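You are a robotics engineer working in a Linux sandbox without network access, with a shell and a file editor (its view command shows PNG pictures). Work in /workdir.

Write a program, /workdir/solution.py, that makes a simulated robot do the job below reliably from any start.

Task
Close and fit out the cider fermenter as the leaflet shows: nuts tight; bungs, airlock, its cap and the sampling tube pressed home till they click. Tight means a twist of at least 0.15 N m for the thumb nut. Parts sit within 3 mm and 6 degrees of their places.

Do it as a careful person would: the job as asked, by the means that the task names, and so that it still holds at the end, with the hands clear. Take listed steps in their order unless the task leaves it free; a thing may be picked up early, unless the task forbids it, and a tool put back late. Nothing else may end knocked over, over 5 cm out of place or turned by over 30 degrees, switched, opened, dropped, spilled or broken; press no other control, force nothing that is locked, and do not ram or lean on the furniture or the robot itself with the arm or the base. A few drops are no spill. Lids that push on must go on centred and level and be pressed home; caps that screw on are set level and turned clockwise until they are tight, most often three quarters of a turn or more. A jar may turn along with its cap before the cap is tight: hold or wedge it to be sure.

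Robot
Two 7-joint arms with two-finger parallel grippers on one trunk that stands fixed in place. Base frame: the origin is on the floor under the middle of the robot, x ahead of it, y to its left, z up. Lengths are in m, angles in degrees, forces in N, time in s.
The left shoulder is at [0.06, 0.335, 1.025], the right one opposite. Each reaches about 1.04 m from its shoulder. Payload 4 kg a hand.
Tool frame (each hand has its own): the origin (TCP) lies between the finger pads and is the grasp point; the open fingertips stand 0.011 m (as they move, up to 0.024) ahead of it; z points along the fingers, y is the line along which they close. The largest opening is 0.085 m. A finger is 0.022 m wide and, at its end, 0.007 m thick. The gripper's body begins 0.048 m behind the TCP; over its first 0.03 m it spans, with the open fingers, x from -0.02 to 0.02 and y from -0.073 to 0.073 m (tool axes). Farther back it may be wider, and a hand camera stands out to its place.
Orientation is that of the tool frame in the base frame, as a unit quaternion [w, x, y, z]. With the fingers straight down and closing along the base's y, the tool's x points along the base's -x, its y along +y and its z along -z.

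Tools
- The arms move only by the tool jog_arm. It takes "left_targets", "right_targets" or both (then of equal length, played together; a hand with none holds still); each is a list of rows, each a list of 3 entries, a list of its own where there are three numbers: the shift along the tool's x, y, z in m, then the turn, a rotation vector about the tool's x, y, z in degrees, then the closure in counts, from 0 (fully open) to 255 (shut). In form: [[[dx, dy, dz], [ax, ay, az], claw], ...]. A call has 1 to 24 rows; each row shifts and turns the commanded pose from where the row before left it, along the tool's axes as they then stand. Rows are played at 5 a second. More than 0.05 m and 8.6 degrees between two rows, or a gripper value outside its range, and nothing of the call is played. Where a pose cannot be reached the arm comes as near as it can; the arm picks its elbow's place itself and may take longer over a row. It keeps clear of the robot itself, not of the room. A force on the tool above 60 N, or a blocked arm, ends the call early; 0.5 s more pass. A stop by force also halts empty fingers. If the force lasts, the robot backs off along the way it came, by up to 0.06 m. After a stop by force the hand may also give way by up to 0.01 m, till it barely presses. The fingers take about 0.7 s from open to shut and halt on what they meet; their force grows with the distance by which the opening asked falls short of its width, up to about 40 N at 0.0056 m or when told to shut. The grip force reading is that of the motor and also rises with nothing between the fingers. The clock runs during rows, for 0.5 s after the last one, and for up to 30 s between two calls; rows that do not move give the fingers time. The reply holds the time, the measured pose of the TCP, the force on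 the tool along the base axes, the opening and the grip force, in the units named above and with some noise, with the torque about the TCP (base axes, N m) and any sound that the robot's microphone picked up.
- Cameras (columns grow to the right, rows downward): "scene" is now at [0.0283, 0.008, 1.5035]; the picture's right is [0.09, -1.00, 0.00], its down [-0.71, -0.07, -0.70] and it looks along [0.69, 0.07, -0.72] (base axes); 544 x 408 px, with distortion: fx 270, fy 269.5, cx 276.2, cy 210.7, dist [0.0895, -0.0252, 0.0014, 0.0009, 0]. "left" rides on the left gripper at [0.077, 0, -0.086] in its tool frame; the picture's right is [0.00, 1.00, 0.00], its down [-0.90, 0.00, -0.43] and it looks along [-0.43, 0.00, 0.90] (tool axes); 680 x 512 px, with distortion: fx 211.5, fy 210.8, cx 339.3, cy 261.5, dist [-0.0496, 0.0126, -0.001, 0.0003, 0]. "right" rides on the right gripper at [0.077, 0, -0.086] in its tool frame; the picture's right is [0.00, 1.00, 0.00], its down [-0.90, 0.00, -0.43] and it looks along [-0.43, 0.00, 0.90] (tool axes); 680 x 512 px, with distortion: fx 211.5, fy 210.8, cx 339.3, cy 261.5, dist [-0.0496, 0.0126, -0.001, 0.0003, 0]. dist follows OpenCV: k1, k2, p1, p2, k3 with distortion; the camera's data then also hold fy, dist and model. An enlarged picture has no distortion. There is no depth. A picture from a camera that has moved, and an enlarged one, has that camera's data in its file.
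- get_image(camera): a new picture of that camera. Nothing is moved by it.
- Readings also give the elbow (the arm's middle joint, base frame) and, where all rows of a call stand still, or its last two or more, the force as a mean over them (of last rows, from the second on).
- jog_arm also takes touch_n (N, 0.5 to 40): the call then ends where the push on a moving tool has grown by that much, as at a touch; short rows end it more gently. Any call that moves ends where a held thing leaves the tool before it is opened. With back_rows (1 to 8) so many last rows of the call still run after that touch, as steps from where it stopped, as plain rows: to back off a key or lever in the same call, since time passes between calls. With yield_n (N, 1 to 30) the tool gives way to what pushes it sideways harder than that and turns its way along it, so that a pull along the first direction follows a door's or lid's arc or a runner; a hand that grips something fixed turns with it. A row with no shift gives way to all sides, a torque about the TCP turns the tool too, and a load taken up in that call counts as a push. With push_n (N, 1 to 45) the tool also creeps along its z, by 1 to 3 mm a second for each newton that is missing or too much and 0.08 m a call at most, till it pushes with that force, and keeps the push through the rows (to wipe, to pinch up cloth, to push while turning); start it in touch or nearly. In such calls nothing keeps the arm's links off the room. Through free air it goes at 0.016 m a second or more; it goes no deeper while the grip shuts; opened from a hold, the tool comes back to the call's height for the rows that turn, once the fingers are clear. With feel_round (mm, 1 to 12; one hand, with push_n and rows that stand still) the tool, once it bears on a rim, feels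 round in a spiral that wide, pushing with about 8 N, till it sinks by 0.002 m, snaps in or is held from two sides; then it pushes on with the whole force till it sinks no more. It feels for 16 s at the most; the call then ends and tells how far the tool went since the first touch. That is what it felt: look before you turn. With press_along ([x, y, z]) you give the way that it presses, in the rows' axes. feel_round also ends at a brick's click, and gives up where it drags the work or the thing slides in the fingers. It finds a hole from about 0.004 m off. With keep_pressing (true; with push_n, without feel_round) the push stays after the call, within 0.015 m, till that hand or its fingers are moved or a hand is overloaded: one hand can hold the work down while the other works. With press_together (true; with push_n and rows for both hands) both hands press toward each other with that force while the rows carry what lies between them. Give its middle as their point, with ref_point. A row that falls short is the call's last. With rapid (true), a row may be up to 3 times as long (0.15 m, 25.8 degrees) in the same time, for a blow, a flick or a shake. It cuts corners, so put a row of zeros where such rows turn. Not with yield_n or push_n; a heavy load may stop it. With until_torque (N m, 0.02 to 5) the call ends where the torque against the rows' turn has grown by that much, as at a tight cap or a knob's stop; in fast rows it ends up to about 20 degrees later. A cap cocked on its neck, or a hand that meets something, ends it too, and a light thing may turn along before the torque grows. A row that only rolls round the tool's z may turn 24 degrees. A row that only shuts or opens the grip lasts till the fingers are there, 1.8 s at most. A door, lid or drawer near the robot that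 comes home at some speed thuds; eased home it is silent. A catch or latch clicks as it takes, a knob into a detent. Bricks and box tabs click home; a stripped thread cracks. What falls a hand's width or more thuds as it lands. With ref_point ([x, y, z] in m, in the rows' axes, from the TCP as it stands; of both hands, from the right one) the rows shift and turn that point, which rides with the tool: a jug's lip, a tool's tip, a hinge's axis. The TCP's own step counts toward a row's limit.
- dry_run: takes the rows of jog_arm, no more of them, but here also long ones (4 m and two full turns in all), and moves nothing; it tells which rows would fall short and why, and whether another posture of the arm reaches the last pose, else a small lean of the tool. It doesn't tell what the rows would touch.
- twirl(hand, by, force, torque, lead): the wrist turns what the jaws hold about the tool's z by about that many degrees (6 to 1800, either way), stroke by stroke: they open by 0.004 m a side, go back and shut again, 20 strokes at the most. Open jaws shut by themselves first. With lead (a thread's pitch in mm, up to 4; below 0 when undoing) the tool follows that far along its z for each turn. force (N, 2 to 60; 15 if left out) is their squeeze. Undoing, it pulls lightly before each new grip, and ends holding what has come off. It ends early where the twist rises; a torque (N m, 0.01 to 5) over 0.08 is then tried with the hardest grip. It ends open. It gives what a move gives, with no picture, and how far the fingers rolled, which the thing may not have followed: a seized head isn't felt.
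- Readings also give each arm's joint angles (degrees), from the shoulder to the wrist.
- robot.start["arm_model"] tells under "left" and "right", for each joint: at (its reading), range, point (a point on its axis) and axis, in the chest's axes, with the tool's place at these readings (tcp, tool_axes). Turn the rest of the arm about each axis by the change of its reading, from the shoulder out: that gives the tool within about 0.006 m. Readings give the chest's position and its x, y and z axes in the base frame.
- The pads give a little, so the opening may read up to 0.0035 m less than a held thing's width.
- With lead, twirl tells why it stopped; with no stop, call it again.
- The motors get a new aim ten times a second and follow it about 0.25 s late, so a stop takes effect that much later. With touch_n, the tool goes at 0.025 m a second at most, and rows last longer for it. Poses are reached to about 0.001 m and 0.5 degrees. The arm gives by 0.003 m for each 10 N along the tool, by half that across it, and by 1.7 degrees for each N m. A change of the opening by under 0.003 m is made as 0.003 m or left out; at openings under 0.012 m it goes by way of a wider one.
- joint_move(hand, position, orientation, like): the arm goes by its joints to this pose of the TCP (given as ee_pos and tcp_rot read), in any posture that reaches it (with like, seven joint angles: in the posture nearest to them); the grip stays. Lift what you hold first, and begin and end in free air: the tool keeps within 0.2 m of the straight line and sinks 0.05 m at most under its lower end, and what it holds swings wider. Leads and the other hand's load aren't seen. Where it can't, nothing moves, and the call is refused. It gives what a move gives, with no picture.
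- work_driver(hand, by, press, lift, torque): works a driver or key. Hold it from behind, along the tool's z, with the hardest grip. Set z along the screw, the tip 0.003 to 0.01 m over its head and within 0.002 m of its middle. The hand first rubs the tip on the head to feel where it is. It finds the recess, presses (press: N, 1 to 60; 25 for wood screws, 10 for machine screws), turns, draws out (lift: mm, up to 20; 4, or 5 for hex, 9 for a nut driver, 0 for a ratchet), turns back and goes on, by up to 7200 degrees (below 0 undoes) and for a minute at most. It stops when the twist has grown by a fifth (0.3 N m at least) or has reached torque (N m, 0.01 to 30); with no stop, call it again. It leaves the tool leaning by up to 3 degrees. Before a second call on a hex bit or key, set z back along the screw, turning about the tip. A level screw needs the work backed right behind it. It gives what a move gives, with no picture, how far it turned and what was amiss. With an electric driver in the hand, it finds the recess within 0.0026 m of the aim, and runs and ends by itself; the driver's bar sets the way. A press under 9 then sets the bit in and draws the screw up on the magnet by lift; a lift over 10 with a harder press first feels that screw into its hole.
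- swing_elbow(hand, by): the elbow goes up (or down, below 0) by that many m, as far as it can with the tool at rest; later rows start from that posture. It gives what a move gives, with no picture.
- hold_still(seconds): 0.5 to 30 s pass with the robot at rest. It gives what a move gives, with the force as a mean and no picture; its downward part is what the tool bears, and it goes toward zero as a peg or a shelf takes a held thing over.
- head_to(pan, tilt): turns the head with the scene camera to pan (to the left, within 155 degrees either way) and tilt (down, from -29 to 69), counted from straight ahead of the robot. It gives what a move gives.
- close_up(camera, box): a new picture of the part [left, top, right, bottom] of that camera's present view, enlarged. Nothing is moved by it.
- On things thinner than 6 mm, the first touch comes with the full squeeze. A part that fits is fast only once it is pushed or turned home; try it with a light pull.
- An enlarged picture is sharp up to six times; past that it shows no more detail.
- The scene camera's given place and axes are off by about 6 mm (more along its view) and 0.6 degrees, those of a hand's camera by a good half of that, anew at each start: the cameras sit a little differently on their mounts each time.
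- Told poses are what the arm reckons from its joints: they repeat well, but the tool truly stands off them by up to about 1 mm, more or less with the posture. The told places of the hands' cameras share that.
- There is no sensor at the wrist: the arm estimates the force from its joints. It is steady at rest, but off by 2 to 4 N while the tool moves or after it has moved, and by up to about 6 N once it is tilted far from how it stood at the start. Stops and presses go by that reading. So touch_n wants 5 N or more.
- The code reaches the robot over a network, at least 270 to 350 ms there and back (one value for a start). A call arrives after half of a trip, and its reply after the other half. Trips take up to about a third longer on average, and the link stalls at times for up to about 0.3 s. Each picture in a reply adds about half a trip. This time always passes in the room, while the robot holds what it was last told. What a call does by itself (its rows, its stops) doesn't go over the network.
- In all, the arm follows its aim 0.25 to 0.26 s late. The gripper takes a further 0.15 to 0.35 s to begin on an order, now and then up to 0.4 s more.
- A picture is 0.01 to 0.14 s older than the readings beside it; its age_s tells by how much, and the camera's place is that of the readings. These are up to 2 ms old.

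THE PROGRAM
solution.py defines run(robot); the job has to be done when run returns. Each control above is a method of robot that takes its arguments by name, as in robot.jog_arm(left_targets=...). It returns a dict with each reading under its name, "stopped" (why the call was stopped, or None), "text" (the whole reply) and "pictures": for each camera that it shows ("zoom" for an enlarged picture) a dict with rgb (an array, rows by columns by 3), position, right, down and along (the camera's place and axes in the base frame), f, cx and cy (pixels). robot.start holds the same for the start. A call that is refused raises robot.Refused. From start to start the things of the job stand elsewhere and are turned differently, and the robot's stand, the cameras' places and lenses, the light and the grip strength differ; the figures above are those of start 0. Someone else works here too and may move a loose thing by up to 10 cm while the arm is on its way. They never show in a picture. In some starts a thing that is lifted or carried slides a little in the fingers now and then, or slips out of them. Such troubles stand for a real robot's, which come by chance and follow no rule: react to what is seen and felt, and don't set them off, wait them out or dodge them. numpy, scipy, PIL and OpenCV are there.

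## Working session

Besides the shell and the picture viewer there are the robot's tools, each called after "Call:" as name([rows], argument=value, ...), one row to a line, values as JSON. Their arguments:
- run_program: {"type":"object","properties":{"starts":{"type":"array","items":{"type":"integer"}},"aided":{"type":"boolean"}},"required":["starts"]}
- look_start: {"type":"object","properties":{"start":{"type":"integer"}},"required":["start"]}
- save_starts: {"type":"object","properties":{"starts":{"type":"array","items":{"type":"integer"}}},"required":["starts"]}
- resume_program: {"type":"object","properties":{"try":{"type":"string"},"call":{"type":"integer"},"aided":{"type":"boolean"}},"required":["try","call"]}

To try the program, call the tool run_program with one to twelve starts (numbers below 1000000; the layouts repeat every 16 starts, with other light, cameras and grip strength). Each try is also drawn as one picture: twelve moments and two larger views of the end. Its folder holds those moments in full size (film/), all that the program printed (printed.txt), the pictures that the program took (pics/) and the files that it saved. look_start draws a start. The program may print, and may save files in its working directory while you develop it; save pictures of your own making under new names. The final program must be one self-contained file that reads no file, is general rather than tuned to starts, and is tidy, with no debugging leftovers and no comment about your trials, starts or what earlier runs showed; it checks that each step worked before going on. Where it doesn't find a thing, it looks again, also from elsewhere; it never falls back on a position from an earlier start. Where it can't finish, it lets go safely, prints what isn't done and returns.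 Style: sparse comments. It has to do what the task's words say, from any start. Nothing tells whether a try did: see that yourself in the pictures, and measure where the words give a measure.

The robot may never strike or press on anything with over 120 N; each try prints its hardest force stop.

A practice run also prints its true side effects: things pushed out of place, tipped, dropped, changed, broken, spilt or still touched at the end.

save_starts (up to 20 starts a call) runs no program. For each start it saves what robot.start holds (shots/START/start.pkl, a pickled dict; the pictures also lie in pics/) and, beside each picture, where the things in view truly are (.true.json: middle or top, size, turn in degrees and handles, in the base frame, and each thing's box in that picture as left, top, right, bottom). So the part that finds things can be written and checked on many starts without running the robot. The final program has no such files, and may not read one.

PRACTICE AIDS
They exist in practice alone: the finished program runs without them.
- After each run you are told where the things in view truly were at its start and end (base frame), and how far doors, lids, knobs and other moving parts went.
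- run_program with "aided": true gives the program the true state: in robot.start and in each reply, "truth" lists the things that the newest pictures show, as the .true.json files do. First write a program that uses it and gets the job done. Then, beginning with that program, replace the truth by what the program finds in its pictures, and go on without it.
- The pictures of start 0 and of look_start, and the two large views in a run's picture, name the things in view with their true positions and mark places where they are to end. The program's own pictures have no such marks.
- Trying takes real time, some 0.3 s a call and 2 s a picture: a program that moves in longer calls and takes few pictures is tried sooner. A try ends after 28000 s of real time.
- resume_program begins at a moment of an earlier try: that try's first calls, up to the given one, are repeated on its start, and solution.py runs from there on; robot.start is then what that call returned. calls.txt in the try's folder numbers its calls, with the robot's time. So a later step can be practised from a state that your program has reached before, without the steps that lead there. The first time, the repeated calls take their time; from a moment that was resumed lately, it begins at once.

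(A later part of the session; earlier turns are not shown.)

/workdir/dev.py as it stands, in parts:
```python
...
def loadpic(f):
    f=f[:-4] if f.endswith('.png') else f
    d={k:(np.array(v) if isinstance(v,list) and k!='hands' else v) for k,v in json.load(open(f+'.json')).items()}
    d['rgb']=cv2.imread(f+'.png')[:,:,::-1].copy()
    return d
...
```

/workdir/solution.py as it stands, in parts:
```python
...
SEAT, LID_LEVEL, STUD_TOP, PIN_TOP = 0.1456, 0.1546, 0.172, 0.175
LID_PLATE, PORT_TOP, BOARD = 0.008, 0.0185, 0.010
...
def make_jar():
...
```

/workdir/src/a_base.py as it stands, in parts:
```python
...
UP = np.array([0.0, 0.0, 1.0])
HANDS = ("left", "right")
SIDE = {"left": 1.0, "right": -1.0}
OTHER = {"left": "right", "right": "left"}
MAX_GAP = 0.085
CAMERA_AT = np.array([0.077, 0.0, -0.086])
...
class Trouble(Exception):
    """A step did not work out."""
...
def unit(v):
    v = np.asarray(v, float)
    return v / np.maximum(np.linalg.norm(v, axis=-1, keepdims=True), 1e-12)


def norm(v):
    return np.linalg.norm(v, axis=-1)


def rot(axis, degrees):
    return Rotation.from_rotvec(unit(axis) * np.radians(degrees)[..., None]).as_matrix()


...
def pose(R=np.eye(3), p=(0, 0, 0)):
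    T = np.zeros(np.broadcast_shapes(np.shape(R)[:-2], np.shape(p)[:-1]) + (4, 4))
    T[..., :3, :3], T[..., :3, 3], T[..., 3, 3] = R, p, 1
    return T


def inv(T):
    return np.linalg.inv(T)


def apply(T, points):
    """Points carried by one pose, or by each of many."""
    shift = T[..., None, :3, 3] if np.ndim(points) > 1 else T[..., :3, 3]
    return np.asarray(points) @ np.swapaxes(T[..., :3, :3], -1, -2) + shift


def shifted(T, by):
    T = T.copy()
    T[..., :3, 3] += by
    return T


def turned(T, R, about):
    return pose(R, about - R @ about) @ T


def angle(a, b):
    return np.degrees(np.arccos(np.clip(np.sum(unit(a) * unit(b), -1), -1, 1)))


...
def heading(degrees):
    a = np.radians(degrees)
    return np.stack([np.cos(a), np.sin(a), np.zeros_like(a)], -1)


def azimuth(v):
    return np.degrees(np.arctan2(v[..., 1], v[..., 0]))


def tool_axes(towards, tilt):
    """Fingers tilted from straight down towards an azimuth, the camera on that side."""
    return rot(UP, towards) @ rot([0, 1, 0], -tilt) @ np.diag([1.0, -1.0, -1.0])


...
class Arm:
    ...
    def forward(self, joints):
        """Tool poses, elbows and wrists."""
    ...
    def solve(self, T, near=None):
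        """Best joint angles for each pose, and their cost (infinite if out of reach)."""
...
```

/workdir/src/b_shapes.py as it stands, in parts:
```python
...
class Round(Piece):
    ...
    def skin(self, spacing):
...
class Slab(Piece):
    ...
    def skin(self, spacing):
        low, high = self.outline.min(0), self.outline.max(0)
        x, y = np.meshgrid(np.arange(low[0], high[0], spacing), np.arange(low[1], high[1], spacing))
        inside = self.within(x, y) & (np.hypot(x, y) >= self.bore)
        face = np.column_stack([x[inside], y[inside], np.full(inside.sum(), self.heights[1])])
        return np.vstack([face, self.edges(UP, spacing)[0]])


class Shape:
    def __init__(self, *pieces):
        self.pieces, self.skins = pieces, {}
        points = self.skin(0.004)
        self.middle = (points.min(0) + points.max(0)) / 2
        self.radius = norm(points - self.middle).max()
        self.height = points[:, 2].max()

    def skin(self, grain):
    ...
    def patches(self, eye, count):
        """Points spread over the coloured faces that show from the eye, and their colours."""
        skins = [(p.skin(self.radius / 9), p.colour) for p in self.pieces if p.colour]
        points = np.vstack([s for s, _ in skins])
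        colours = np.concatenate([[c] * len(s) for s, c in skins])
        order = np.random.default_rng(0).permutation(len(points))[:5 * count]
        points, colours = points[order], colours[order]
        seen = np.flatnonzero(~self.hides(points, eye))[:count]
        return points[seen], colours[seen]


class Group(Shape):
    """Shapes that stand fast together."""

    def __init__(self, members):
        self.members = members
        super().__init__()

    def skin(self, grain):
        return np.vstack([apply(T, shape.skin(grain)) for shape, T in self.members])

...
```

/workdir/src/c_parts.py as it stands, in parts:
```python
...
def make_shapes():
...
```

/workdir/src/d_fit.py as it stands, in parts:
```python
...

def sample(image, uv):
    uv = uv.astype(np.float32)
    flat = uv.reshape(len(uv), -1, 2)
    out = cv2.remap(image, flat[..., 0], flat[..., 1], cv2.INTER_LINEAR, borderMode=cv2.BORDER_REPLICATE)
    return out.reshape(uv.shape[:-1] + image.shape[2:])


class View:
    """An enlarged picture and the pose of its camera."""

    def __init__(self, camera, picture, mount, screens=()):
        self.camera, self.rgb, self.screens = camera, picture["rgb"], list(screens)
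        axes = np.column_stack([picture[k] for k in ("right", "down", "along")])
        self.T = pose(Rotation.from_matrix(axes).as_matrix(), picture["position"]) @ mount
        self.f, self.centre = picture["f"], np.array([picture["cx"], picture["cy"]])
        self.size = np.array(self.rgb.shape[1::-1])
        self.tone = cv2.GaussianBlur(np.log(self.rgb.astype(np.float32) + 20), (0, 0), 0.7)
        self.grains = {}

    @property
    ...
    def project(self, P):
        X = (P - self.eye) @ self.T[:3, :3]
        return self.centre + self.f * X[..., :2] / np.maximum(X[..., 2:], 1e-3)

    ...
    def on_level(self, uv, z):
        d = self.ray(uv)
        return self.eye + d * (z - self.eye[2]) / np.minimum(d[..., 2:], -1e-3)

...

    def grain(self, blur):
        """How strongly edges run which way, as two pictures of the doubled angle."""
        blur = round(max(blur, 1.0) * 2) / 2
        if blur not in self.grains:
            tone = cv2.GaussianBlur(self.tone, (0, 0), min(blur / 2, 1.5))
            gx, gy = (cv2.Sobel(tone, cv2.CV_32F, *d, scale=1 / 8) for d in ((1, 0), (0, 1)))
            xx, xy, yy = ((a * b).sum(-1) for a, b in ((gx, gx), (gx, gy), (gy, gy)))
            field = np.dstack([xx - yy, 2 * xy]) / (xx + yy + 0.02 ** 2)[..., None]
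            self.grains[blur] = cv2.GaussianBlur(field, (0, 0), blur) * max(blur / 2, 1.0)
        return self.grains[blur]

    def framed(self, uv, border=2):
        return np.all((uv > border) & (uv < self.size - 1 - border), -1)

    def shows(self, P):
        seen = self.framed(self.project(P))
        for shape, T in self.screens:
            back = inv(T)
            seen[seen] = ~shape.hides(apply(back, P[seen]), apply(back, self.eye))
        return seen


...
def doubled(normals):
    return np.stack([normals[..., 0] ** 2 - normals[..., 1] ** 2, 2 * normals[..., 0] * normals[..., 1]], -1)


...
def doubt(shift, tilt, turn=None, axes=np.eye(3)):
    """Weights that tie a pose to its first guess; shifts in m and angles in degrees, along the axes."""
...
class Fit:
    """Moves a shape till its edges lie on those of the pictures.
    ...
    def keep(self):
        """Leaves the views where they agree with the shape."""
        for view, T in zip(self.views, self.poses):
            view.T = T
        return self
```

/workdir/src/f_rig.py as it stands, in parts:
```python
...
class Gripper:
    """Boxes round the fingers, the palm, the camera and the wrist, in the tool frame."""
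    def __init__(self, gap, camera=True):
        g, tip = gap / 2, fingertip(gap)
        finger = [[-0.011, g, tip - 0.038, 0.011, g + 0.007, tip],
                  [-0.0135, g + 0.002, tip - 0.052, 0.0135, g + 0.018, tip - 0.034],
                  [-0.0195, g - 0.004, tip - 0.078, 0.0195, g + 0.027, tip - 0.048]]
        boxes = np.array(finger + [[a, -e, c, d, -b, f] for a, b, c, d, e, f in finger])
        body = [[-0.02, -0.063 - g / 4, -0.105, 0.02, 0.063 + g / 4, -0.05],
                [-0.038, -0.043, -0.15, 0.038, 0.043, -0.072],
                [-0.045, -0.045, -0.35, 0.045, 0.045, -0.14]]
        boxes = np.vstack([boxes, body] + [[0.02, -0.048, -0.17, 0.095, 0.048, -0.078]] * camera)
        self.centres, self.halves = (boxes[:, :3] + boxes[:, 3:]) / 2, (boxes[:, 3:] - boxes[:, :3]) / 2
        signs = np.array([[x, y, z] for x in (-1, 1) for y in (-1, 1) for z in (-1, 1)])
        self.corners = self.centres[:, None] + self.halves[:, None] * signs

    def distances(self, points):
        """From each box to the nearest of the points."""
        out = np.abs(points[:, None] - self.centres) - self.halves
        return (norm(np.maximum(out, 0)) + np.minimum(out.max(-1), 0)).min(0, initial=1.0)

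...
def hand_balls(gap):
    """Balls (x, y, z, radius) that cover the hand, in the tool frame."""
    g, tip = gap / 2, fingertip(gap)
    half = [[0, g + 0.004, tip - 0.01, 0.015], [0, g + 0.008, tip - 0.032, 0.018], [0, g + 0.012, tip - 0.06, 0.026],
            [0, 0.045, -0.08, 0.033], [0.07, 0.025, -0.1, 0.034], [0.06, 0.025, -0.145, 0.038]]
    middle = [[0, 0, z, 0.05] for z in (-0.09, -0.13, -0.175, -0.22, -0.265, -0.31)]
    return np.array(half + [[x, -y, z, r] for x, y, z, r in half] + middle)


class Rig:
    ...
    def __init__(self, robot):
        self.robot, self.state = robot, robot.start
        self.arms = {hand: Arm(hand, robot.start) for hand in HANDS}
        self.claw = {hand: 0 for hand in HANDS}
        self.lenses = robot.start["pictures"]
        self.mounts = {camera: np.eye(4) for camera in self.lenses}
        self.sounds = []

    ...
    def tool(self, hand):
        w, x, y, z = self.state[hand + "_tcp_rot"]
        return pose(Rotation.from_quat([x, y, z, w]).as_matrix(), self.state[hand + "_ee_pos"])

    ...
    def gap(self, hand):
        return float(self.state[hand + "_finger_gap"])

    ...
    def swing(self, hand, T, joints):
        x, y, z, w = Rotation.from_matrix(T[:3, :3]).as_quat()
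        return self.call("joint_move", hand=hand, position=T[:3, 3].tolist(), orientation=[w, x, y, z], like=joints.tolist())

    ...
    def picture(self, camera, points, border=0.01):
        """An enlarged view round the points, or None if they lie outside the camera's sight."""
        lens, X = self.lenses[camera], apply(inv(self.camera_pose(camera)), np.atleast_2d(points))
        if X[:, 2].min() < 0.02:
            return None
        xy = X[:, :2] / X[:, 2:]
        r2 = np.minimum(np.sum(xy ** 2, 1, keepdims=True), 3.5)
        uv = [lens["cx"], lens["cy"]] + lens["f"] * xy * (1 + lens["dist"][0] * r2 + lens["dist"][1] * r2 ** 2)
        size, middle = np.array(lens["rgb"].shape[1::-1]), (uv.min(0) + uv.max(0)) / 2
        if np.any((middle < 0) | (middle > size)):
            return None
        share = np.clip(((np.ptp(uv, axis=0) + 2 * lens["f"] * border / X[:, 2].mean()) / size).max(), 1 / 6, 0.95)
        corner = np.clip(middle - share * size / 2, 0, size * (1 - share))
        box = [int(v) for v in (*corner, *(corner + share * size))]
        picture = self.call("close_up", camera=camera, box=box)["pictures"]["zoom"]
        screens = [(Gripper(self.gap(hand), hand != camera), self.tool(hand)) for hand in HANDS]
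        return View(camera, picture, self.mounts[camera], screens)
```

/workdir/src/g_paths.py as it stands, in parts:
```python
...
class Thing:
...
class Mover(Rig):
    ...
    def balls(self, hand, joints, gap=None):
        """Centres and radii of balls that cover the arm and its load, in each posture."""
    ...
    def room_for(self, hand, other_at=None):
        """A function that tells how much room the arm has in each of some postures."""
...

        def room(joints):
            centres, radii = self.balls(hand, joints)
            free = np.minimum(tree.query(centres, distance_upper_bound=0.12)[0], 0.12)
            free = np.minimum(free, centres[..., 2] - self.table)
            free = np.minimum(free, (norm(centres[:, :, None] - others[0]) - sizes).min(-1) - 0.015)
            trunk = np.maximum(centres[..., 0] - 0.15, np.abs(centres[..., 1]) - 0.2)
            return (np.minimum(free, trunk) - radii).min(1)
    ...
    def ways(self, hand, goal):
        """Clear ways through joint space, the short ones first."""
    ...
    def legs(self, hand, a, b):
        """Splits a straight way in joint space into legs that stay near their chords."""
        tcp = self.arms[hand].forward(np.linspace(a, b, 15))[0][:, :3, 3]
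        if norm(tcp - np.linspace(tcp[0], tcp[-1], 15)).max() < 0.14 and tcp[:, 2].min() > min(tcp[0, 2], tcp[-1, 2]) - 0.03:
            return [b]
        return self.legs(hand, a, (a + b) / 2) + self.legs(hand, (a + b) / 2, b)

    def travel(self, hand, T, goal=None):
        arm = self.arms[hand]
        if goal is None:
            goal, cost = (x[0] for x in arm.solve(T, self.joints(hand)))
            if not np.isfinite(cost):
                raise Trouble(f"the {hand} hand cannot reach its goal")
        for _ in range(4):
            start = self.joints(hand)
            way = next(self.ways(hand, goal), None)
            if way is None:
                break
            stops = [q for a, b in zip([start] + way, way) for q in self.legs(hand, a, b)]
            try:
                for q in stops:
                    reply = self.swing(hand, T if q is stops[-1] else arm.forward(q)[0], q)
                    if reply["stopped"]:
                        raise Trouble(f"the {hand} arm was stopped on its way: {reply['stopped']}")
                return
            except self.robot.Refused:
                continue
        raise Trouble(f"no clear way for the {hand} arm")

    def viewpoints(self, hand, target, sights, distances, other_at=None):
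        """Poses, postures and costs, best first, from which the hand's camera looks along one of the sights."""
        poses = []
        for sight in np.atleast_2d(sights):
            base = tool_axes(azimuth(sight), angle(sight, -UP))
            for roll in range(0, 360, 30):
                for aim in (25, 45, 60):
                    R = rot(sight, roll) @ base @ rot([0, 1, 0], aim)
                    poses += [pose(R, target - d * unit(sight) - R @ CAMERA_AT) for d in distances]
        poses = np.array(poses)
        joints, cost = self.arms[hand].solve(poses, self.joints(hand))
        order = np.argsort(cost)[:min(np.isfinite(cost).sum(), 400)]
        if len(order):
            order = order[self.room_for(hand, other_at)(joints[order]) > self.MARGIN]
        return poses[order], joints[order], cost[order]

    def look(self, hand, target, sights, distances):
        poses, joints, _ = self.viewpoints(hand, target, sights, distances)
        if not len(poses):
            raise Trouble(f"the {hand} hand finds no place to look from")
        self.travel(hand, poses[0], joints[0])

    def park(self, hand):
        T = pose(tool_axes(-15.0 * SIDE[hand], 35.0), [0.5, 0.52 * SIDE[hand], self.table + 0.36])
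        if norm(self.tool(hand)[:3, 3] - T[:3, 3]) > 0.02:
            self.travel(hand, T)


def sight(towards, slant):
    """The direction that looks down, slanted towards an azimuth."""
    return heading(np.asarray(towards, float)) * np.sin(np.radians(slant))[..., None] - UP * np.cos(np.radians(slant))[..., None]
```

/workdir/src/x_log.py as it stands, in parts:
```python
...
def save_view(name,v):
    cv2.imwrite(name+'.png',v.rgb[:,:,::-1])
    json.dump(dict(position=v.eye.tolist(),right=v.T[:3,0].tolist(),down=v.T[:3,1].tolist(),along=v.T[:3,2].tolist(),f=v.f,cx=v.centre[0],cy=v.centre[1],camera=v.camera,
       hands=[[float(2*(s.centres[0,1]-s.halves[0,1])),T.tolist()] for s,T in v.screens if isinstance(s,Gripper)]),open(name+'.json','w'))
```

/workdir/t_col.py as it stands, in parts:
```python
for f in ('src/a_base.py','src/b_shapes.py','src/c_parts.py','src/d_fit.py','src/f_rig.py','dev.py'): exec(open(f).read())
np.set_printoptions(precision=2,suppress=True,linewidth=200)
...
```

```bash
cd /workdir && python3 - <<'E'
s=open('src/b_shapes.py').read()
s=s.replace('''        self.pieces, self.skins = pieces, {}
        points = self.skin(0.004)
        self.middle = (points.min(0) + points.max(0)) / 2
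        self.radius = norm(points - self.middle).max()
        self.height = points[:, 2].max()
''','''        self.pieces, self.skins, self.sketches = pieces, {}, {}
        points = self.skin(0.004)
        self.middle = (points.min(0) + points.max(0)) / 2
        self.radius = norm(points - self.middle).max()
        self.height = points[:, 2].max()
        self.round = all(isinstance(p, Round) and not p.at.any() for p in pieces)
        self.main = max((p for p in pieces if p.colour), key=lambda p: p.radius, default=None)
''')
s=s.replace('''        return points[seen], colours[seen]
''','''        return points[seen], colours[seen]

    def sketch(self, eye):
        """A few edge points and coloured points, as seen from about that side."""
        side = tuple(np.round(unit(eye - self.middle) * 5))
        if side not in self.sketches:
            eye = self.middle + unit(side) * max(0.35, 3 * self.radius)
            points, tangents = self.edges(eye, self.radius / 20)
            step = len(points) // 110 + 1
            self.sketches[side] = (points[::step], tangents[::step], *self.patches(eye, 30))
        return self.sketches[side]
''')
open('src/b_shapes.py','w').write(s)
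s=open('src/d_fit.py').read()
s=s.replace('''def sample(image, uv):''','''# Ranges of log(red / green), log(green / blue) and log brightness, all against white.
COLOURS = {
    "red": (0.7, 9, -0.4, 0.42, -3, 1), "orange": (0.5, 1.4, 0.3, 1.3, -2.2, 1), "yellow": (0, 0.55, 0.62, 9, -2, 1),
    "green": (-9, -0.18, 0.05, 2, -2.8, 1), "blue": (-9, 0, -9, -0.3, -3, 1), "black": (-0.3, 0.3, -0.35, 0.25, -9, -1.0),
    "brass": (0.1, 0.9, 0.3, 9, -3, 1), "grey": (-0.3, -0.01, -0.2, 0.1, -1.2, 1), "metal": (-0.15, 0.14, -0.15, 0.15, -1.5, 1),
    "white": (-0.08, 0.07, -0.1, 0.09, -0.8, 1), "board": (0.01, 0.15, 0.1, 0.3, -1.2, 0.5), "wood": (0.1, 0.45, 0.17, 0.7, -1.6, 0.5),
    "cloth": (0.35, 9, -0.3, 0.2, -2.2, 1),
}


def hues(rgb):
    red, green, blue = np.moveaxis(np.log(rgb.astype(np.float32) + 6), -1, 0)
    return np.stack([red - green, green - blue, np.maximum(np.maximum(red, green), blue)], -1)


def sample(image, uv):''')
s=s.replace('''    def __init__(self, camera, picture, mount, screens=()):
        self.camera, self.rgb, self.screens = camera, picture["rgb"], list(screens)''','''    def __init__(self, camera, picture, mount, hands=(), white=None):
        self.camera, self.rgb, self.white = camera, picture["rgb"], white
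        self.hands = self.screens = list(hands)''')
s=s.replace('''        self.grains = {}
''','''        self.hues = hues(cv2.GaussianBlur(self.rgb, (0, 0), 1.0))
        self.grains, self.masks = {}, {}
''')
s=s.replace('''    def grain(self, blur):''','''    def like(self, colour):
        if colour not in self.masks:
            low, high = np.reshape(COLOURS[colour], (3, 2)).T + self.white
            inside = np.minimum(self.hues - low, high - self.hues).min(-1)
            self.masks[colour] = np.clip(0.5 + inside / 0.04, 0, 1).astype(np.float32)
        return self.masks[colour]

    def covered(self, screens):
        """The pixels that these things take up."""
        mask = np.zeros(self.rgb.shape[:2], np.uint8)
        for shape, T in screens:
            for corners in apply(T, shape.corners) if isinstance(shape, Gripper) else shape.lumps(T):
                if ((corners - self.eye) @ self.T[:3, 2]).max() > 0.01:
                    cv2.fillConvexPoly(mask, cv2.convexHull(np.clip(self.project(corners), -9e3, 9e3).astype(np.int32)), 1)
        return mask > 0

    def grain(self, blur):''')
s=s.replace("blur = round(max(blur, 1.0) * 2) / 2","blur = 1.4 ** round(np.log(max(blur, 1.0)) / np.log(1.4))")
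open('src/d_fit.py','w').write(s)
s=open('src/b_shapes.py').read()
s=s.replace('''    def sketch(self, eye):''','''    def lumps(self, T):
        return [apply(T, p.skin(p.radius / 4)) for p in self.pieces]

    def sketch(self, eye):''')
open('src/b_shapes.py','w').write(s)
E
cat > src/e_find.py <<'E'


# ---------------------------------------------------------------- finding shapes in pictures

def agreement(view, shape, poses, blur, screened=False):
    """How well edges and colours of the picture bear out each of some like poses, and how much of the shape shows."""
    first = poses[0]
    points, tangents, patches, colours = shape.sketch(apply(inv(first), view.eye))
    P, pixel = apply(first, points), view.pixel(apply(first, shape.middle))
    step = view.project(P + 0.001 * tangents @ first[:3, :3].T) - view.project(P)
    weights, shades = norm(step) / norm(step).sum(), np.full(len(patches), 1 / max(len(patches), 1))
    if screened:
        weights, shades = weights * view.shows(P), shades * view.shows(apply(first, patches))
    uv = view.project(apply(poses, points))
    edges = (np.sum(sample(view.grain(blur / pixel), uv) * doubled(unit(step)), -1) * view.framed(uv)) @ -weights
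    uv, colour = view.project(apply(poses, patches)), np.zeros(len(poses))
    for name in set(colours):
        k = colours == name
        colour += (sample(view.like(name), uv[:, k]) * view.framed(uv[:, k])) @ shades[k]
    return edges, colour, shades.sum()


def attitudes(shape, eye):
    """Ways in which a shape may stand or lie; a round one shows the same side to the eye in all."""
    if not shape.round:
        return rot(UP, np.arange(0, 360, 6.0))
    flat = shape.radius > 3 * shape.height
    step = 15 if shape.height > 0.05 else 30
    rings = [(8, 60)] if flat else [(25, 45), (55, 30), (85, step), (110, 30)]
    axes = np.vstack([UP, *([] if flat else [-UP]), *[-sight(np.arange(0, 360.0, s), np.full(360 // s, t)) for t, s in rings]])
    across = unit(np.cross(axes, eye + 1e-6))
    return np.stack([np.cross(across, axes), across, axes], -1)


def sight(towards, slant):
    """The direction that looks down, slanted towards an azimuth."""
    slant = np.radians(slant)[..., None]
    return heading(np.asarray(towards, float)) * np.sin(slant) - UP * np.cos(slant)


def guesses(view, shape, supports, taken):
    """Likely poses of a shape, with their merits. Supports are levels and tests of where they lie."""
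    main, centre = shape.main, view.on_level(view.size / 2, supports[0][0])
    pixel, grid = view.pixel(centre), max(0.002, main.radius / 18)
    width = int(1.6 * main.radius / pixel) | 1
    dense = cv2.blur(view.like(main.colour) * ~taken, (width, width))
    stride = max(int(grid / pixel), 1)
    seeds = np.argwhere(dense[::stride, ::stride] > max(0.06, 0.4 * min(dense.max(), 0.4)))[:, ::-1] * float(stride)
    tiles, found = (seeds * (3, 2) // view.size) @ (1, 3), []
    for tile in np.unique(tiles):
        uv = seeds[tiles == tile]
        uv = uv[np.argsort(norm(uv - uv.mean(0)))]
        for R in attitudes(shape, view.eye - view.on_level(uv[0], supports[0][0])):
            rest = -((shape.skin(0.004) - main.middle) @ R[2]).min()
            places = [view.on_level(uv, level + rest) for level, _ in supports]
            places = np.vstack([p[there(p)] for p, (_, there) in zip(places, supports)])
            if len(places):
                poses = pose(R, places - R @ main.middle)
                edges, colour, _ = agreement(view, shape, poses, 0.7 * grid)
                merit = (edges + 0.3) * colour
                found += [(merit[k], poses[k]) for k in {merit.argmax(), np.argmax(merit * (norm(places - places[merit.argmax()]) > main.radius))}]
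    return found


def distinct(shape, found, count):
    """The best guesses that differ from each other, at most three at one place."""
    kept = []
    for merit, T in sorted(found, key=lambda f: -f[0]):
        near = [K for K in kept if norm(apply(K, shape.main.middle) - apply(T, shape.main.middle)) < 0.8 * shape.main.radius]
        k = 2 if shape.round else 0
        if merit > 0.2 and len(near) < 3 and len(kept) < count and all(angle(K[:3, k], T[:3, k]) > 40 for K in near):
            kept.append(T)
    return kept


def home_in(shape, T, views, reach=0.006):
    """Random steps, smaller and smaller, towards the pose that suits all views best."""
    dice = np.random.default_rng(1)
    for size in reach * np.array([1, 0.6, 0.35, 0.2]):
        pivot, steps = apply(T, shape.main.middle), dice.normal(size=(150, 3))
        steps[0] = 0
        for turning in (False, True):
            if turning:
                free = steps - np.outer(steps @ T[:3, 2], T[:3, 2]) if shape.round else steps * UP
                turns = Rotation.from_rotvec(free * min(size / shape.main.radius * 0.8, 0.3)).as_matrix()
                poses = turned(T, turns, apply(T, shape.main.middle))
            else:
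                poses = shifted(np.tile(T, (len(steps), 1, 1)), steps * size * (1, 1, 1 if shape.round else 0.4))
            scores = [agreement(view, shape, poses, max(size / 2, 0.001), True) for view in views]
            T = poses[np.argmax(sum(edges + 0.7 * colour for edges, colour, _ in scores))]
    return T
E
python3 - <<'E'
s=open('/workdir/src/g_paths.py').read()
s=s[:s.index('\n\ndef sight(')]
a=s.index('    def viewpoints('); b=s.index('    def park(')
s=s[:a]+'''    def look(self, hand, target, sights, distances, spread=0.0, faults=None):
        """Brings the hand's camera to look at the target along one of the sights; faults weigh against each."""
        sights = np.atleast_2d(sights)
        faults = np.zeros(len(sights)) if faults is None else faults
        half = np.degrees(np.arctan(spread / min(distances)))
        poses, costs = [], []
        for line, fault in zip(sights, faults):
            base = rot(line, np.arange(0, 360, 30.0)) @ tool_axes(azimuth(line), angle(line, -UP))
            for aim in np.unique(np.clip([0, 20, 40], half - 18, max(40 - half, half - 18))):
                R = base @ rot([0, 1, 0], aim)
                poses += [pose(R, target - d * line - R @ CAMERA_AT) for d in distances]
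                costs += [np.full(len(R), fault + 4 * (d - distances[0])) for d in distances]
        poses = np.vstack(poses)
        joints, cost = self.arms[hand].solve(poses, self.joints(hand))
        cost += np.concatenate(costs)
        order = np.argsort(cost)[:min(np.isfinite(cost).sum(), 600)]
        if len(order):
            order = order[self.room_for(hand, self.parking(OTHER[hand])[1])(joints[order], MAX_GAP) > self.MARGIN]
        if not len(order):
            raise Trouble(f"the {hand} hand finds no place to look from")
        free = self.room_for(hand)(joints[order], MAX_GAP) > self.MARGIN
        best = order[np.argmin(cost[order] + 1.5 * ~free)]
        self.travel(hand, poses[best], joints[best])

    def parking(self, hand):
        T = pose(tool_axes(-15.0 * SIDE[hand], 35.0), [0.5, 0.52 * SIDE[hand], self.table + 0.36])
        return T, self.arms[hand].solve(T)[0][0]

    def park(self, hand):
        T, joints = self.parking(hand)
        if np.abs(self.joints(hand) - joints).max() > 8:
            self.travel(hand, T, joints, alone=True)
'''
s=s.replace('''        def room(joints):
            centres, radii = self.balls(hand, joints)''','''        def room(joints, gap=None):
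            centres, radii = self.balls(hand, joints, gap)''')
a=s.index('    def travel('); b=s.index('    def look(')
s=s[:a]+'''    def travel(self, hand, T, goal=None, alone=False):
        """Moves through joint space; the other arm makes way if it has to."""
        arm = self.arms[hand]
        if goal is None:
            goal, cost = (x[0] for x in arm.solve(T, self.joints(hand)))
            if not np.isfinite(cost):
                raise Trouble(f"the {hand} hand cannot reach its goal")
        if not alone:
            way, aside = np.linspace(self.joints(hand), goal, 12)[2:], self.parking(OTHER[hand])[1]
            if np.any(self.room_for(hand)(way) < np.minimum(self.room_for(hand, aside)(way) - 0.001, self.MARGIN)):
                self.park(OTHER[hand])
        for _ in range(4):
            start = self.joints(hand)
            way = next(self.ways(hand, goal), None)
            if way is None:
                break
            stops = [q for a, b in zip([start] + way, way) for q in self.legs(hand, a, b)]
            try:
                for q in stops:
                    reply = self.swing(hand, T if q is stops[-1] else arm.forward(q)[0], q)
                    if reply["stopped"]:
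                        raise Trouble(f"the {hand} arm was stopped on its way: {reply['stopped']}")
                return
            except self.robot.Refused:
                continue
        raise Trouble(f"no clear way for the {hand} arm")

'''+s[b:]
open('/workdir/src/g_paths.py','w').write(s)
s=open('/workdir/src/f_rig.py').read()
s=s.replace('''        body = [[-0.02, -0.063 - g / 4, -0.105, 0.02, 0.063 + g / 4, -0.05],
                [-0.038, -0.043, -0.15, 0.038, 0.043, -0.072],
                [-0.045, -0.045, -0.35, 0.045, 0.045, -0.14]]
        boxes = np.vstack([boxes, body] + [[0.02, -0.048, -0.17, 0.095, 0.048, -0.078]] * camera)''','''        body = [[-0.02, -0.063 - g / 4, -0.105, 0.02, 0.063 + g / 4, -0.05],
                [-0.036, -0.043, -0.15, 0.036, 0.043, -0.08],
                [-0.058, -0.025, -0.125, -0.02, 0.025, -0.076],
                [-0.045, -0.045, -0.35, 0.045, 0.045, -0.14]]
        lens = [[0.02, -0.025, -0.13, 0.102, 0.025, -0.076], [0.02, -0.048, -0.175, 0.085, 0.048, -0.128]]
        boxes = np.vstack([boxes, body] + lens * camera)''')
s=s.replace('''[0, 0.045, -0.08, 0.033], [0.07, 0.025, -0.1, 0.034], [0.06, 0.025, -0.145, 0.038]]
    middle = [[0, 0, z, 0.05] for z in (-0.09, -0.13, -0.175, -0.22, -0.265, -0.31)]''','''[0, 0.045, -0.08, 0.033], [0.06, 0.025, -0.15, 0.036]]
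    middle = [[0, 0, z, 0.05] for z in (-0.09, -0.13, -0.175, -0.22, -0.265, -0.31)]
    middle += [[0.078, 0, -0.1, 0.034], [-0.04, 0, -0.1, 0.034]]''')
s=s.replace("self.sounds = []","self.whites = {camera: None for camera in self.lenses}")
s=s.replace('''        screens = [(Gripper(self.gap(hand), hand != camera), self.tool(hand)) for hand in HANDS]
        return View(camera, picture, self.mounts[camera], screens)''','''        hands = [(Gripper(self.gap(hand), hand != camera), self.tool(hand)) for hand in HANDS]
        return View(camera, picture, self.mounts[camera], hands, self.whites[camera])''')
open('/workdir/src/f_rig.py','w').write(s)
s=open('/workdir/src/a_base.py').read()
s=s.replace('''    return pose(R, about - R @ about) @ T''','''    return pose(R, about - R @ about) @ T''')
open('/workdir/src/a_base.py','w').write(s)
s=open('/workdir/src/x_log.py').read()
s=s.replace("T.tolist()] for s,T in v.screens if isinstance(s,Gripper)])","T.tolist()] for s,T in v.hands],white=None if v.white is None else list(map(float,v.white)))")
open('/workdir/src/x_log.py','w').write(s)
E
cat > src/i_eyes.py <<'E'


# ---------------------------------------------------------------- knowing where things are

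class Eyes(Mover):
    """Keeps track of the things on the table."""

    BOARDS = ("lid board", "airlock board")

    def __init__(self, robot):
        super().__init__(robot)
        self.shapes, self.fitted = make_shapes(), []
        self.table = 0.74

    def floor(self, P):
        """The height of the table or of a board under these points."""
        level = np.full(P.shape[:-1], self.table)
        for name in self.BOARDS:
            if name in self.things:
                level[np.all(np.abs(apply(inv(self.things[name].T), P)[..., :2]) < BOARD_HALF + 0.002, -1)] = self.table + BOARD
        return level

    def supports(self, name):
        def on_table(P):
            return (P[:, 0] > 0.4) & (P[:, 0] < 1.1) & (np.abs(P[:, 1]) < 0.8)

        if name in self.BOARDS:
            return [(self.table, on_table)]
        if name == "lid":
            return [(self.table + level, on_table) for level in (0.022, 0.005)]
        found = [(self.table, lambda P: on_table(P) & (self.floor(P) == self.table)),
                 (self.table + BOARD, lambda P: self.floor(P) > self.table)]
        jar = self.things["jar"].T[:3, 3]
        top = LID_LEVEL + PORT_TOP if "lid" in self.fitted else SEAT
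        return found + [(self.table + top, lambda P: norm((P - jar)[:, :2]) < 0.09)] * (name not in self.BOARDS and bool(self.fitted))

    def screen(self, views, *without):
        """Tells the views what may hide the things that are looked for."""
        others = [(t.shape, t.T) for name, t in self.things.items() if name not in without + self.BOARDS]
        for view in views:
            view.screens = view.hands + others

    def showing(self, views, shape, T, count=4):
        """The views that show most of a shape at that pose."""
        points = apply(T, shape.skin(0.004))
        points = points[::len(points) // 40 + 1]
        shares = np.array([view.shows(points).mean() for view in views])
        return [views[k] for k in np.argsort(-shares, kind="stable")[:count] if shares[k] > 0.25]

    def rate(self, fit):
        """Adds how well the colours agree, and an overall merit, to a fit."""
        scores = np.array([np.hstack(agreement(view, fit.shape, fit.T[None], 0.002, True)[1:]) for view in fit.views])
        fit.colour = scores[:, 0].sum() / max(scores[:, 1].sum(), 0.3)
        fit.merit = fit.share * min(fit.colour + 0.15, 1)
        return fit

    def try_pose(self, name, T, views, reach=0.006):
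        shape = self.shapes[name]
        views = self.showing(views, shape, T, 4 if shape.round else 6)
        if views:
            T = home_in(shape, T, views, reach)
            ties = doubt(0.005, 15, 0.1, T[:3, :3]) if shape.round else doubt(0.005, 0.1 if name != "lid" else 2, 3)
            return self.rate(Fit(shape, T, views, ties, reaches=(2, 1.5, 1, 0.7)))

    def is_free(self, name, fit):
        """A find has to rest on something, and be no other thing."""
        points = apply(fit.T, fit.shape.skin(0.004))
        if not -0.005 < points[:, 2].min() - self.table < (0.2 if self.fitted else 0.03):
            return False
        place = apply(fit.T, fit.shape.main.middle)
        return all(norm(apply(t.T, t.shape.main.middle) - place) > 0.6 * min(t.shape.main.radius, fit.shape.main.radius) + 0.003
                   for other, t in self.things.items() if other != name and t.shape.round == fit.shape.round)

    def search(self, name, views):
        """Looks for a thing all over these views and notes it down if it is there."""
        shape = self.shapes[name]
        self.things.pop(name, None)
        self.screen(views)
        found = []
        for view in views:
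            taken = view.covered([(s, T) for s, T in view.screens if s is not self.shapes["seal ring"]])
            found += guesses(view, shape, self.supports(name), taken)
        poses = distinct(shape, found, 9)
        if name in self.BOARDS:
            poses = [T @ pose(rot(UP, a)) for T in poses[:4] for a in (0, 90, 180, 270)]
        fits = [self.try_pose(name, T, views) for T in poses]
        fits = [f for f in fits if f and f.merit > 0.3 and self.is_free(name, f)]
        if fits:
            best = max(fits, key=lambda f: f.merit)
            alike = [f for f in fits if f.merit > 0.75 * best.merit and norm(apply(f.T, shape.middle) - apply(best.T, shape.middle)) < shape.radius]
            best = max(alike, key=lambda f: (f.share - 0.25) * np.mean(f.lengths))
            self.things[name] = Thing(name, shape, best.T)
            return best

    def find_jar(self):
        shape = self.shapes["jar"]
        for camera, y in (("scene", 0.0), ("scene", 0.3), ("scene", -0.3), ("left", 0.1), ("right", -0.1)):
            view = self.picture(camera, [0.7, y, self.table + SEAT], 0.25)
            if view is None:
                continue
            bright = view.hues[view.hues[..., 2] > np.percentile(view.hues[..., 2], 40)]
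            warmth = bright[:, 0] + bright[:, 1]
            view.white = self.whites[camera] = np.median(bright[warmth < np.percentile(warmth, 4)], 0)
            levels = [(self.table + dz, lambda P: P[:, 0] > 0.4) for dz in (0, -0.04, 0.04)]
            for T in distinct(shape, guesses(view, shape, levels, view.covered(view.hands)), 4):
                T = home_in(shape, T, [view], 0.008)
                close = self.picture(camera, apply(T, UP * SEAT), 0.12)
                fit = Fit(shape, T, [close], doubt(0.02, 0.7, 5), (4, 3, 2, 1.2, 0.7), slack=10, search=0.015)
                if fit.share > 0.4:
                    place = apply(close.T @ inv(fit.poses[0]) @ fit.T, UP * SEAT) - UP * SEAT
                    self.things["jar"] = Thing("jar", shape, pose(rot(UP, azimuth(fit.T[:3, 0])), place))
                    self.table = place[2]
                    return
        raise Trouble("the jar was not found")

    def calibrate(self):
        """Finds the jar, the table and the seats of the hands' cameras from several views of the jar's top."""
        jar, views = self.things["jar"], []
        top = apply(jar.T, UP * SEAT)
        for hand in HANDS:
            for towards, slant, distance in ((10, 35, 0.27), (0, 5, 0.24), (-70, 35, 0.3)):
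                self.look(hand, top, sight([towards * SIDE[hand]], [slant]), [distance, distance + 0.04], 0.09)
                views.append((self.picture(hand, top, 0.1), self.mounts[hand]))
        views = [view for view, _ in views]
        for reach in (0.025, 0.01):
            fit = Fit(jar.shape, jar.T, views, doubt(0.015, 0.05, 3), (4, 3, 2, 1.5, 1, 0.7, 0.5, 0.5),
                      mounts=(mounts := dict(self.mounts)), search=reach)
            jar.T = fit.T
            if min(fit.shares) > 0.5:
                break
        if np.median(fit.shares) < 0.45:
            raise Trouble("the hands' cameras do not make out the jar")
        self.mounts, self.table = mounts, fit.T[2, 3]
        seat = apply(jar.T, 0.055 * heading(np.arange(0, 360, 10.0)) + UP * SEAT)
        for hand in HANDS:
            self.whites[hand] = np.median([sample(v.hues, v.project(seat)[None])[0] for v in fit.keep().views if v.camera == hand], (0, 1))
        return fit

    def sweep(self, x, y, radius=0.19, turn=0):
        """Two views of a patch of the table, from either side."""
        centre, views = np.array([x, y, self.table + 0.01]), []
        hand = "left" if y > 0 else "right"
        hand = OTHER[hand] if self.held[hand] else hand
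        sides = sorted((-65 + turn, 65 + turn), key=lambda a: -sight(a, 25) @ (centre - self.tool(hand)[:3, 3]))
        for towards in sides:
            lines = sight(towards + np.array([0, -25, 25, 0]), np.array([25, 25, 25, 35]))
            try:
                self.look(hand, centre, lines, [2.1 * radius, 2.4 * radius], radius, np.array([0, 0.3, 0.3, 0.3]))
            except Trouble:
                continue
            views.append(self.picture(hand, centre, radius))
        return views

    def sweep_table(self, turn=0):
        patches = ((0.62, 0.14), (0.85, 0.14), (0.82, 0.42), (0.62, 0.44))
        return [view for side in (-1, 1) for x, y in patches for view in self.sweep(x, y * side, turn=turn)]
E
cat > src/x_survey.py <<'E'
def run(robot):
    g=Eyes(robot)
    for h in HANDS: g.park(h)
    _p=g.picture; n=[0]
    def pic(*a,**k):
        v=_p(*a,**k)
        if v: save_view(f'v{n[0]:02d}',v); n[0]+=1
        return v
    g.picture=pic
    t=time.process_time(); g.find_jar(); print('jar',g.things['jar'].T[:3,3],azimuth(g.things['jar'].T[:3,0]),n,time.process_time()-t)
    f=g.calibrate(); print('cal',f.T[:3,3],azimuth(f.T[:3,0]),np.round(f.shares,2),g.whites)
    first=n[0]; V=g.sweep_table()
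    import pickle; pickle.dump(dict(first=first,n=n[0],jar=f.T,table=g.table,mounts=g.mounts,whites=g.whites),open('state.pkl','wb'))
    for h in HANDS: g.park(h)
    print(g.state['time'],time.process_time()-t)
E
cat > build.sh <<'E'
#!/bin/bash
# build.sh extra... : concatenates the sources into solution.py
cd /workdir/src; cat [a-j]_*.py "$@" > ../solution.py
E
chmod +x build.sh; ./build.sh x_log.py x_survey.py
cat > t_jar.py <<'E'
exec(open('solution.py').read()); exec(open('dev.py').read())
shape=make_jar()
for s in (0,3,7,14):
    v=View('scene',loadpic(f'sv/s{s}_4'),np.eye(4)); t0=time.time()
    bright = v.hues[v.hues[..., 2] > np.percentile(v.hues[..., 2], 40)]; warmth = bright[:, 0] + bright[:, 1]
    v.white=np.median(bright[warmth < np.percentile(warmth, 4)], 0)
    G=guesses(v,shape,[(0.74+dz,lambda P:P[:,0]>0.4) for dz in (0,-0.04,0.04)],v.covered([]))
    t=[t for t in json.load(open(f'sv/s{s}_truth.json')) if 'cider' in t['name']][0]; print(s,t['centre'],t['yaw'],v.white,time.time()-t0,sorted([round(g[0],2) for g in G])[-5:])
    for T in distinct(shape,G,3):
        T=home_in(shape,T,[v],0.008); f=Fit(shape, T, [v], doubt(0.02, 0.7, 5), (4, 3, 2, 1.2, 0.7), slack=10, search=0.015)
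        print('  ',T[:3,3],azimuth(T[:3,0]),f.share,(v.T@inv(f.poses[0])@f.T)[:3,3],time.time()-t0)
E
OMP_NUM_THREADS=1 python3 t_jar.py; cat t_mock.py
```

```text
0 [0.728, 0.057, 0.828] -101.0 [0.01   0.0256 5.3033] 6.268706560134888 [np.float64(1.04), np.float64(1.06), np.float64(1.06), np.float64(1.06), np.float64(1.1)]
   [0.746  0.0613 0.7038] -179.28302539315354 0.37853297947870673 [0.7441 0.0626 0.7099] 6.480703830718994
   [0.7513 0.0622 0.7012] -102.15677584346984 0.6813816387822624 [0.7235 0.0576 0.726 ] 6.603343486785889
   [0.7564 0.0629 0.6978] 113.61135202721427 0.3372521937551952 [0.7373 0.0636 0.7123] 6.725489616394043
3 [0.665, 0.078, 0.828] -84.0 [0.0194 0.0253 5.2933] 6.491167783737183 [np.float64(1.16), np.float64(1.17), np.float64(1.17), np.float64(1.21), np.float64(1.3)]
   [0.6897 0.0737 0.7022] -174.2187986414996 0.4104903922014109 [0.671  0.0726 0.7228] 6.706629991531372
   [0.6606 0.0681 0.7358] -84.02800606344876 0.7075729668609401 [0.6618 0.068  0.7336] 6.856657981872559
   [0.6932 0.0752 0.7037] 110.05372486012256 0.3420830103147169 [0.6816 0.0711 0.7119] 6.988185167312622
7 [0.676, 0.001, 0.828] -108.0 [0.0397 0.0606 5.1417] 6.281368970870972 [np.float64(1.03), np.float64(1.05), np.float64(1.06), np.float64(1.08), np.float64(1.09)]
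   [0.7001 0.0086 0.7046] 179.94436909036233 0.3430453148053583 [0.6873 0.0097 0.7242] 6.513338088989258
   [0.6739 0.0063 0.7364] -107.74908752543966 0.709882252877624 [0.668  0.0066 0.7426] 6.653259992599487
   [0.6719 0.0074 0.7404] 106.84797818022612 0.41248213676853174 [0.669  0.0069 0.7418] 6.81640887260437
14 [0.69, 0.145, 0.828] -91.0 [0.023  0.0375 5.0999] 4.231448411941528 [np.float64(1.19), np.float64(1.21), np.float64(1.23), np.float64(1.24), np.float64(1.24)]
   [0.7182 0.1627 0.6982] -161.70843647540033 0.3722655871042726 [0.699  0.1604 0.7179] 4.438313007354736
   [0.6797 0.152  0.738 ] -92.24855950267809 0.7621327939732832 [0.6755 0.1519 0.7438] 4.565483570098877
   [0.6453 0.1449 0.7723] -173.1731344878052 0.39385465277907566 [0.6632 0.1517 0.7543] 4.718186140060425
import pickle,json,sys,os,numpy as np
os.makedirs('/tmp/mock',exist_ok=True); src=open('/workdir/solution.py').read(); os.chdir('/tmp/mock'); open('log.txt','w')
exec(src)
class R:
    class Refused(Exception): pass
    def __init__(s,n):
        s.start=pickle.load(open(f'/workdir/shots/{n}/start.pkl','rb')); s.tr=json.load(open(f'/workdir/sv/s{n}_truth.json')); s.start['truth']=s.tr; s.s=dict(s.start)
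    def joint_move(s,hand,position,orientation,like):
        s.s=dict(s.s); s.s['time']+=np.abs(np.array(like)-s.s[hand+'_joint angles']).max()/20+2; s.s[hand+'_ee_pos']=position; s.s[hand+'_tcp_rot']=orientation; s.s[hand+'_joint angles']=like; return s.s
    def jog_arm(s,**k): return s.s
    def get_image(s,**k): return {'truth':s.tr}
    def close_up(s,camera,box): return {'pictures':{'zoom':s.start['pictures'][camera]}}
r=R(int(sys.argv[1])); run(r); print(r.s['time'])
```

```bash
cd /workdir && python3 - <<'E'
s=open('src/i_eyes.py').read()
a=s.index("            for T in distinct(shape, guesses(view, shape, levels"); b=s.index('        raise Trouble("the jar was not found")')
s=s[:a]+'''            poses = [home_in(shape, T, [view], 0.008) for T in distinct(shape, guesses(view, shape, levels, view.covered(view.hands)), 6)]
            fits = [Fit(shape, T, [view], doubt(0.02, 0.7, 5), (6, 4, 3, 2), slack=10, search=0.015) for T in poses]
            if not fits:
                continue
            rough = max(fits, key=lambda f: f.share).keep().T
            close = self.picture(camera, apply(rough, UP * SEAT), 0.12)
            starts = [rough @ pose(rot(UP, a)) for a in (0, 90, 180, 270)]
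            fit = max((Fit(shape, T, [close], doubt(0.02, 0.7, 5), (4, 3, 2, 1.2, 0.7), slack=10, search=0.02) for T in starts),
                      key=lambda f: f.share)
            if fit.share > 0.5:
                place = apply(close.T @ inv(fit.poses[0]) @ fit.T, UP * SEAT) - UP * SEAT
                self.things["jar"] = Thing("jar", shape, pose(rot(UP, azimuth(fit.T[:3, 0])), place))
                self.table = place[2]
                return
'''+s[b:]
s=s.replace("views.append((self.picture(hand, top, 0.1), self.mounts[hand]))\n        views = [view for view, _ in views]\n","views.append(self.picture(hand, top, 0.1))\n")
s=s.replace("rough = max(fits, key=lambda f: f.share).keep().T","best = max(fits, key=lambda f: f.share)\n            rough = view.T @ inv(best.poses[0]) @ best.T")
open('src/i_eyes.py','w').write(s)
E
./build.sh x_log.py x_survey.py
cat > t_mock2.py <<'E'
exec(open('/workdir/t_mock.py').read().split('r=R(')[0])
r=R(int(sys.argv[1])); g=Eyes(r); t=[t for t in r.tr if 'cider' in t['name']][0]
g.things['jar']=Thing('jar',g.shapes['jar'],pose(rot(UP,t['yaw']),[*t['centre'][:2],0.74]))
for h in HANDS: g.park(h)
top=apply(g.things['jar'].T,UP*SEAT)
for hand in HANDS:
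    for towards, slant, distance in ((10, 35, 0.27), (0, 5, 0.24), (-70, 35, 0.3)):
        g.look(hand, top, sight([towards * SIDE[hand]], [slant]), [distance, distance + 0.04], 0.09)
V=g.sweep_table(); print(len(V),r.s['time'])
E
OMP_NUM_THREADS=1 python3 t_mock2.py 0; grep joint_move /tmp/mock/log.txt | sed -E 's/.*joint_move (\w+).* t=([0-9]+).* p=\[([^]]*)\] q=(\[[^]]*\]).*/\1 \2 \3 \4/; s/(\.[0-9]{3})[0-9]+/\1/g'
```

```text
16 122.43460298526779
left 4 0.492, 0.340, 1.059 [-50, 16, -51, 94, 2, 66, 99]
left 9 0.5, 0.52, 1.1 [-101, 22, -81, 99, 0, 50, 41]
right 17 0.5, -0.52, 1.1 [-101, 22, -81, 99, 0, 50, 41]
left 23 0.629, 0.080, 1.018 [-15, 31, -58, 100, 62, 33, 12]
left 26 0.678, 0.078, 1.015 [-1, 40, -44, 69, 35, 58, -13]
left 30 0.656, 0.147, 1.041 [-14, 24, -34, 96, -1, 25, -39]
left 37 0.5, 0.52, 1.1 [-101, 22, -81, 99, 0, 50, 41]
right 44 0.629, 0.033, 1.018 [5, 36, -50, 89, 65, 41, 4]
right 48 0.678, 0.035, 1.015 [16, 46, -39, 55, 37, 65, -19]
right 51 0.612, -0.065, 1.038 [-16, 36, -49, 80, 1, 50, -11]
right 56 0.560, -0.075, 1.038 [11, 37, -46, 67, 40, 85, 33]
right 61 0.502, -0.259, 1.011 [-49, 16, -51, 109, -16, 44, 14]
right 65 0.745, -0.255, 1.007 [-16, 39, -22, 70, -13, 48, 10]
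right 69 0.749, -0.048, 1.018 [33, 59, 0, 22, 26, 87, -3]
right 73 0.706, -0.331, 1.025 [-1, 39, -22, 63, 39, 72, 1]
right 77 0.706, -0.508, 1.025 [-39, 50, -37, 45, 4, 79, -11]
right 81 0.527, -0.505, 1.039 [-54, 25, -30, 83, -9, 69, -27]
right 85 0.506, -0.351, 1.025 [-28, 15, -51, 104, 42, 62, -13]
left 89 0.525, 0.280, 0.999 [-64, 28, -67, 111, -11, 36, 46]
left 95 0.535, 0.067, 1.029 [11, 34, -51, 79, 48, 80, -8]
left 98 0.706, 0.212, 1.074 [10, 40, -30, 56, 48, 81, -6]
left 102 0.749, 0.048, 1.018 [30, 60, -16, 22, 41, 89, -6]
left 106 0.749, 0.231, 1.018 [-9, 39, -22, 64, 0, 53, -34]
left 109 0.702, 0.300, 1.011 [15, 39, 0, 65, 29, 67, -28]
left 114 0.727, 0.485, 1.039 [-27, 51, -18, 34, -6, 87, -40]
left 117 0.557, 0.496, 1.049 [-45, 29, -27, 73, -6, 76, -63]
left 122 0.506, 0.351, 1.025 [-28, 15, -50, 104, 42, 62, -13]
```

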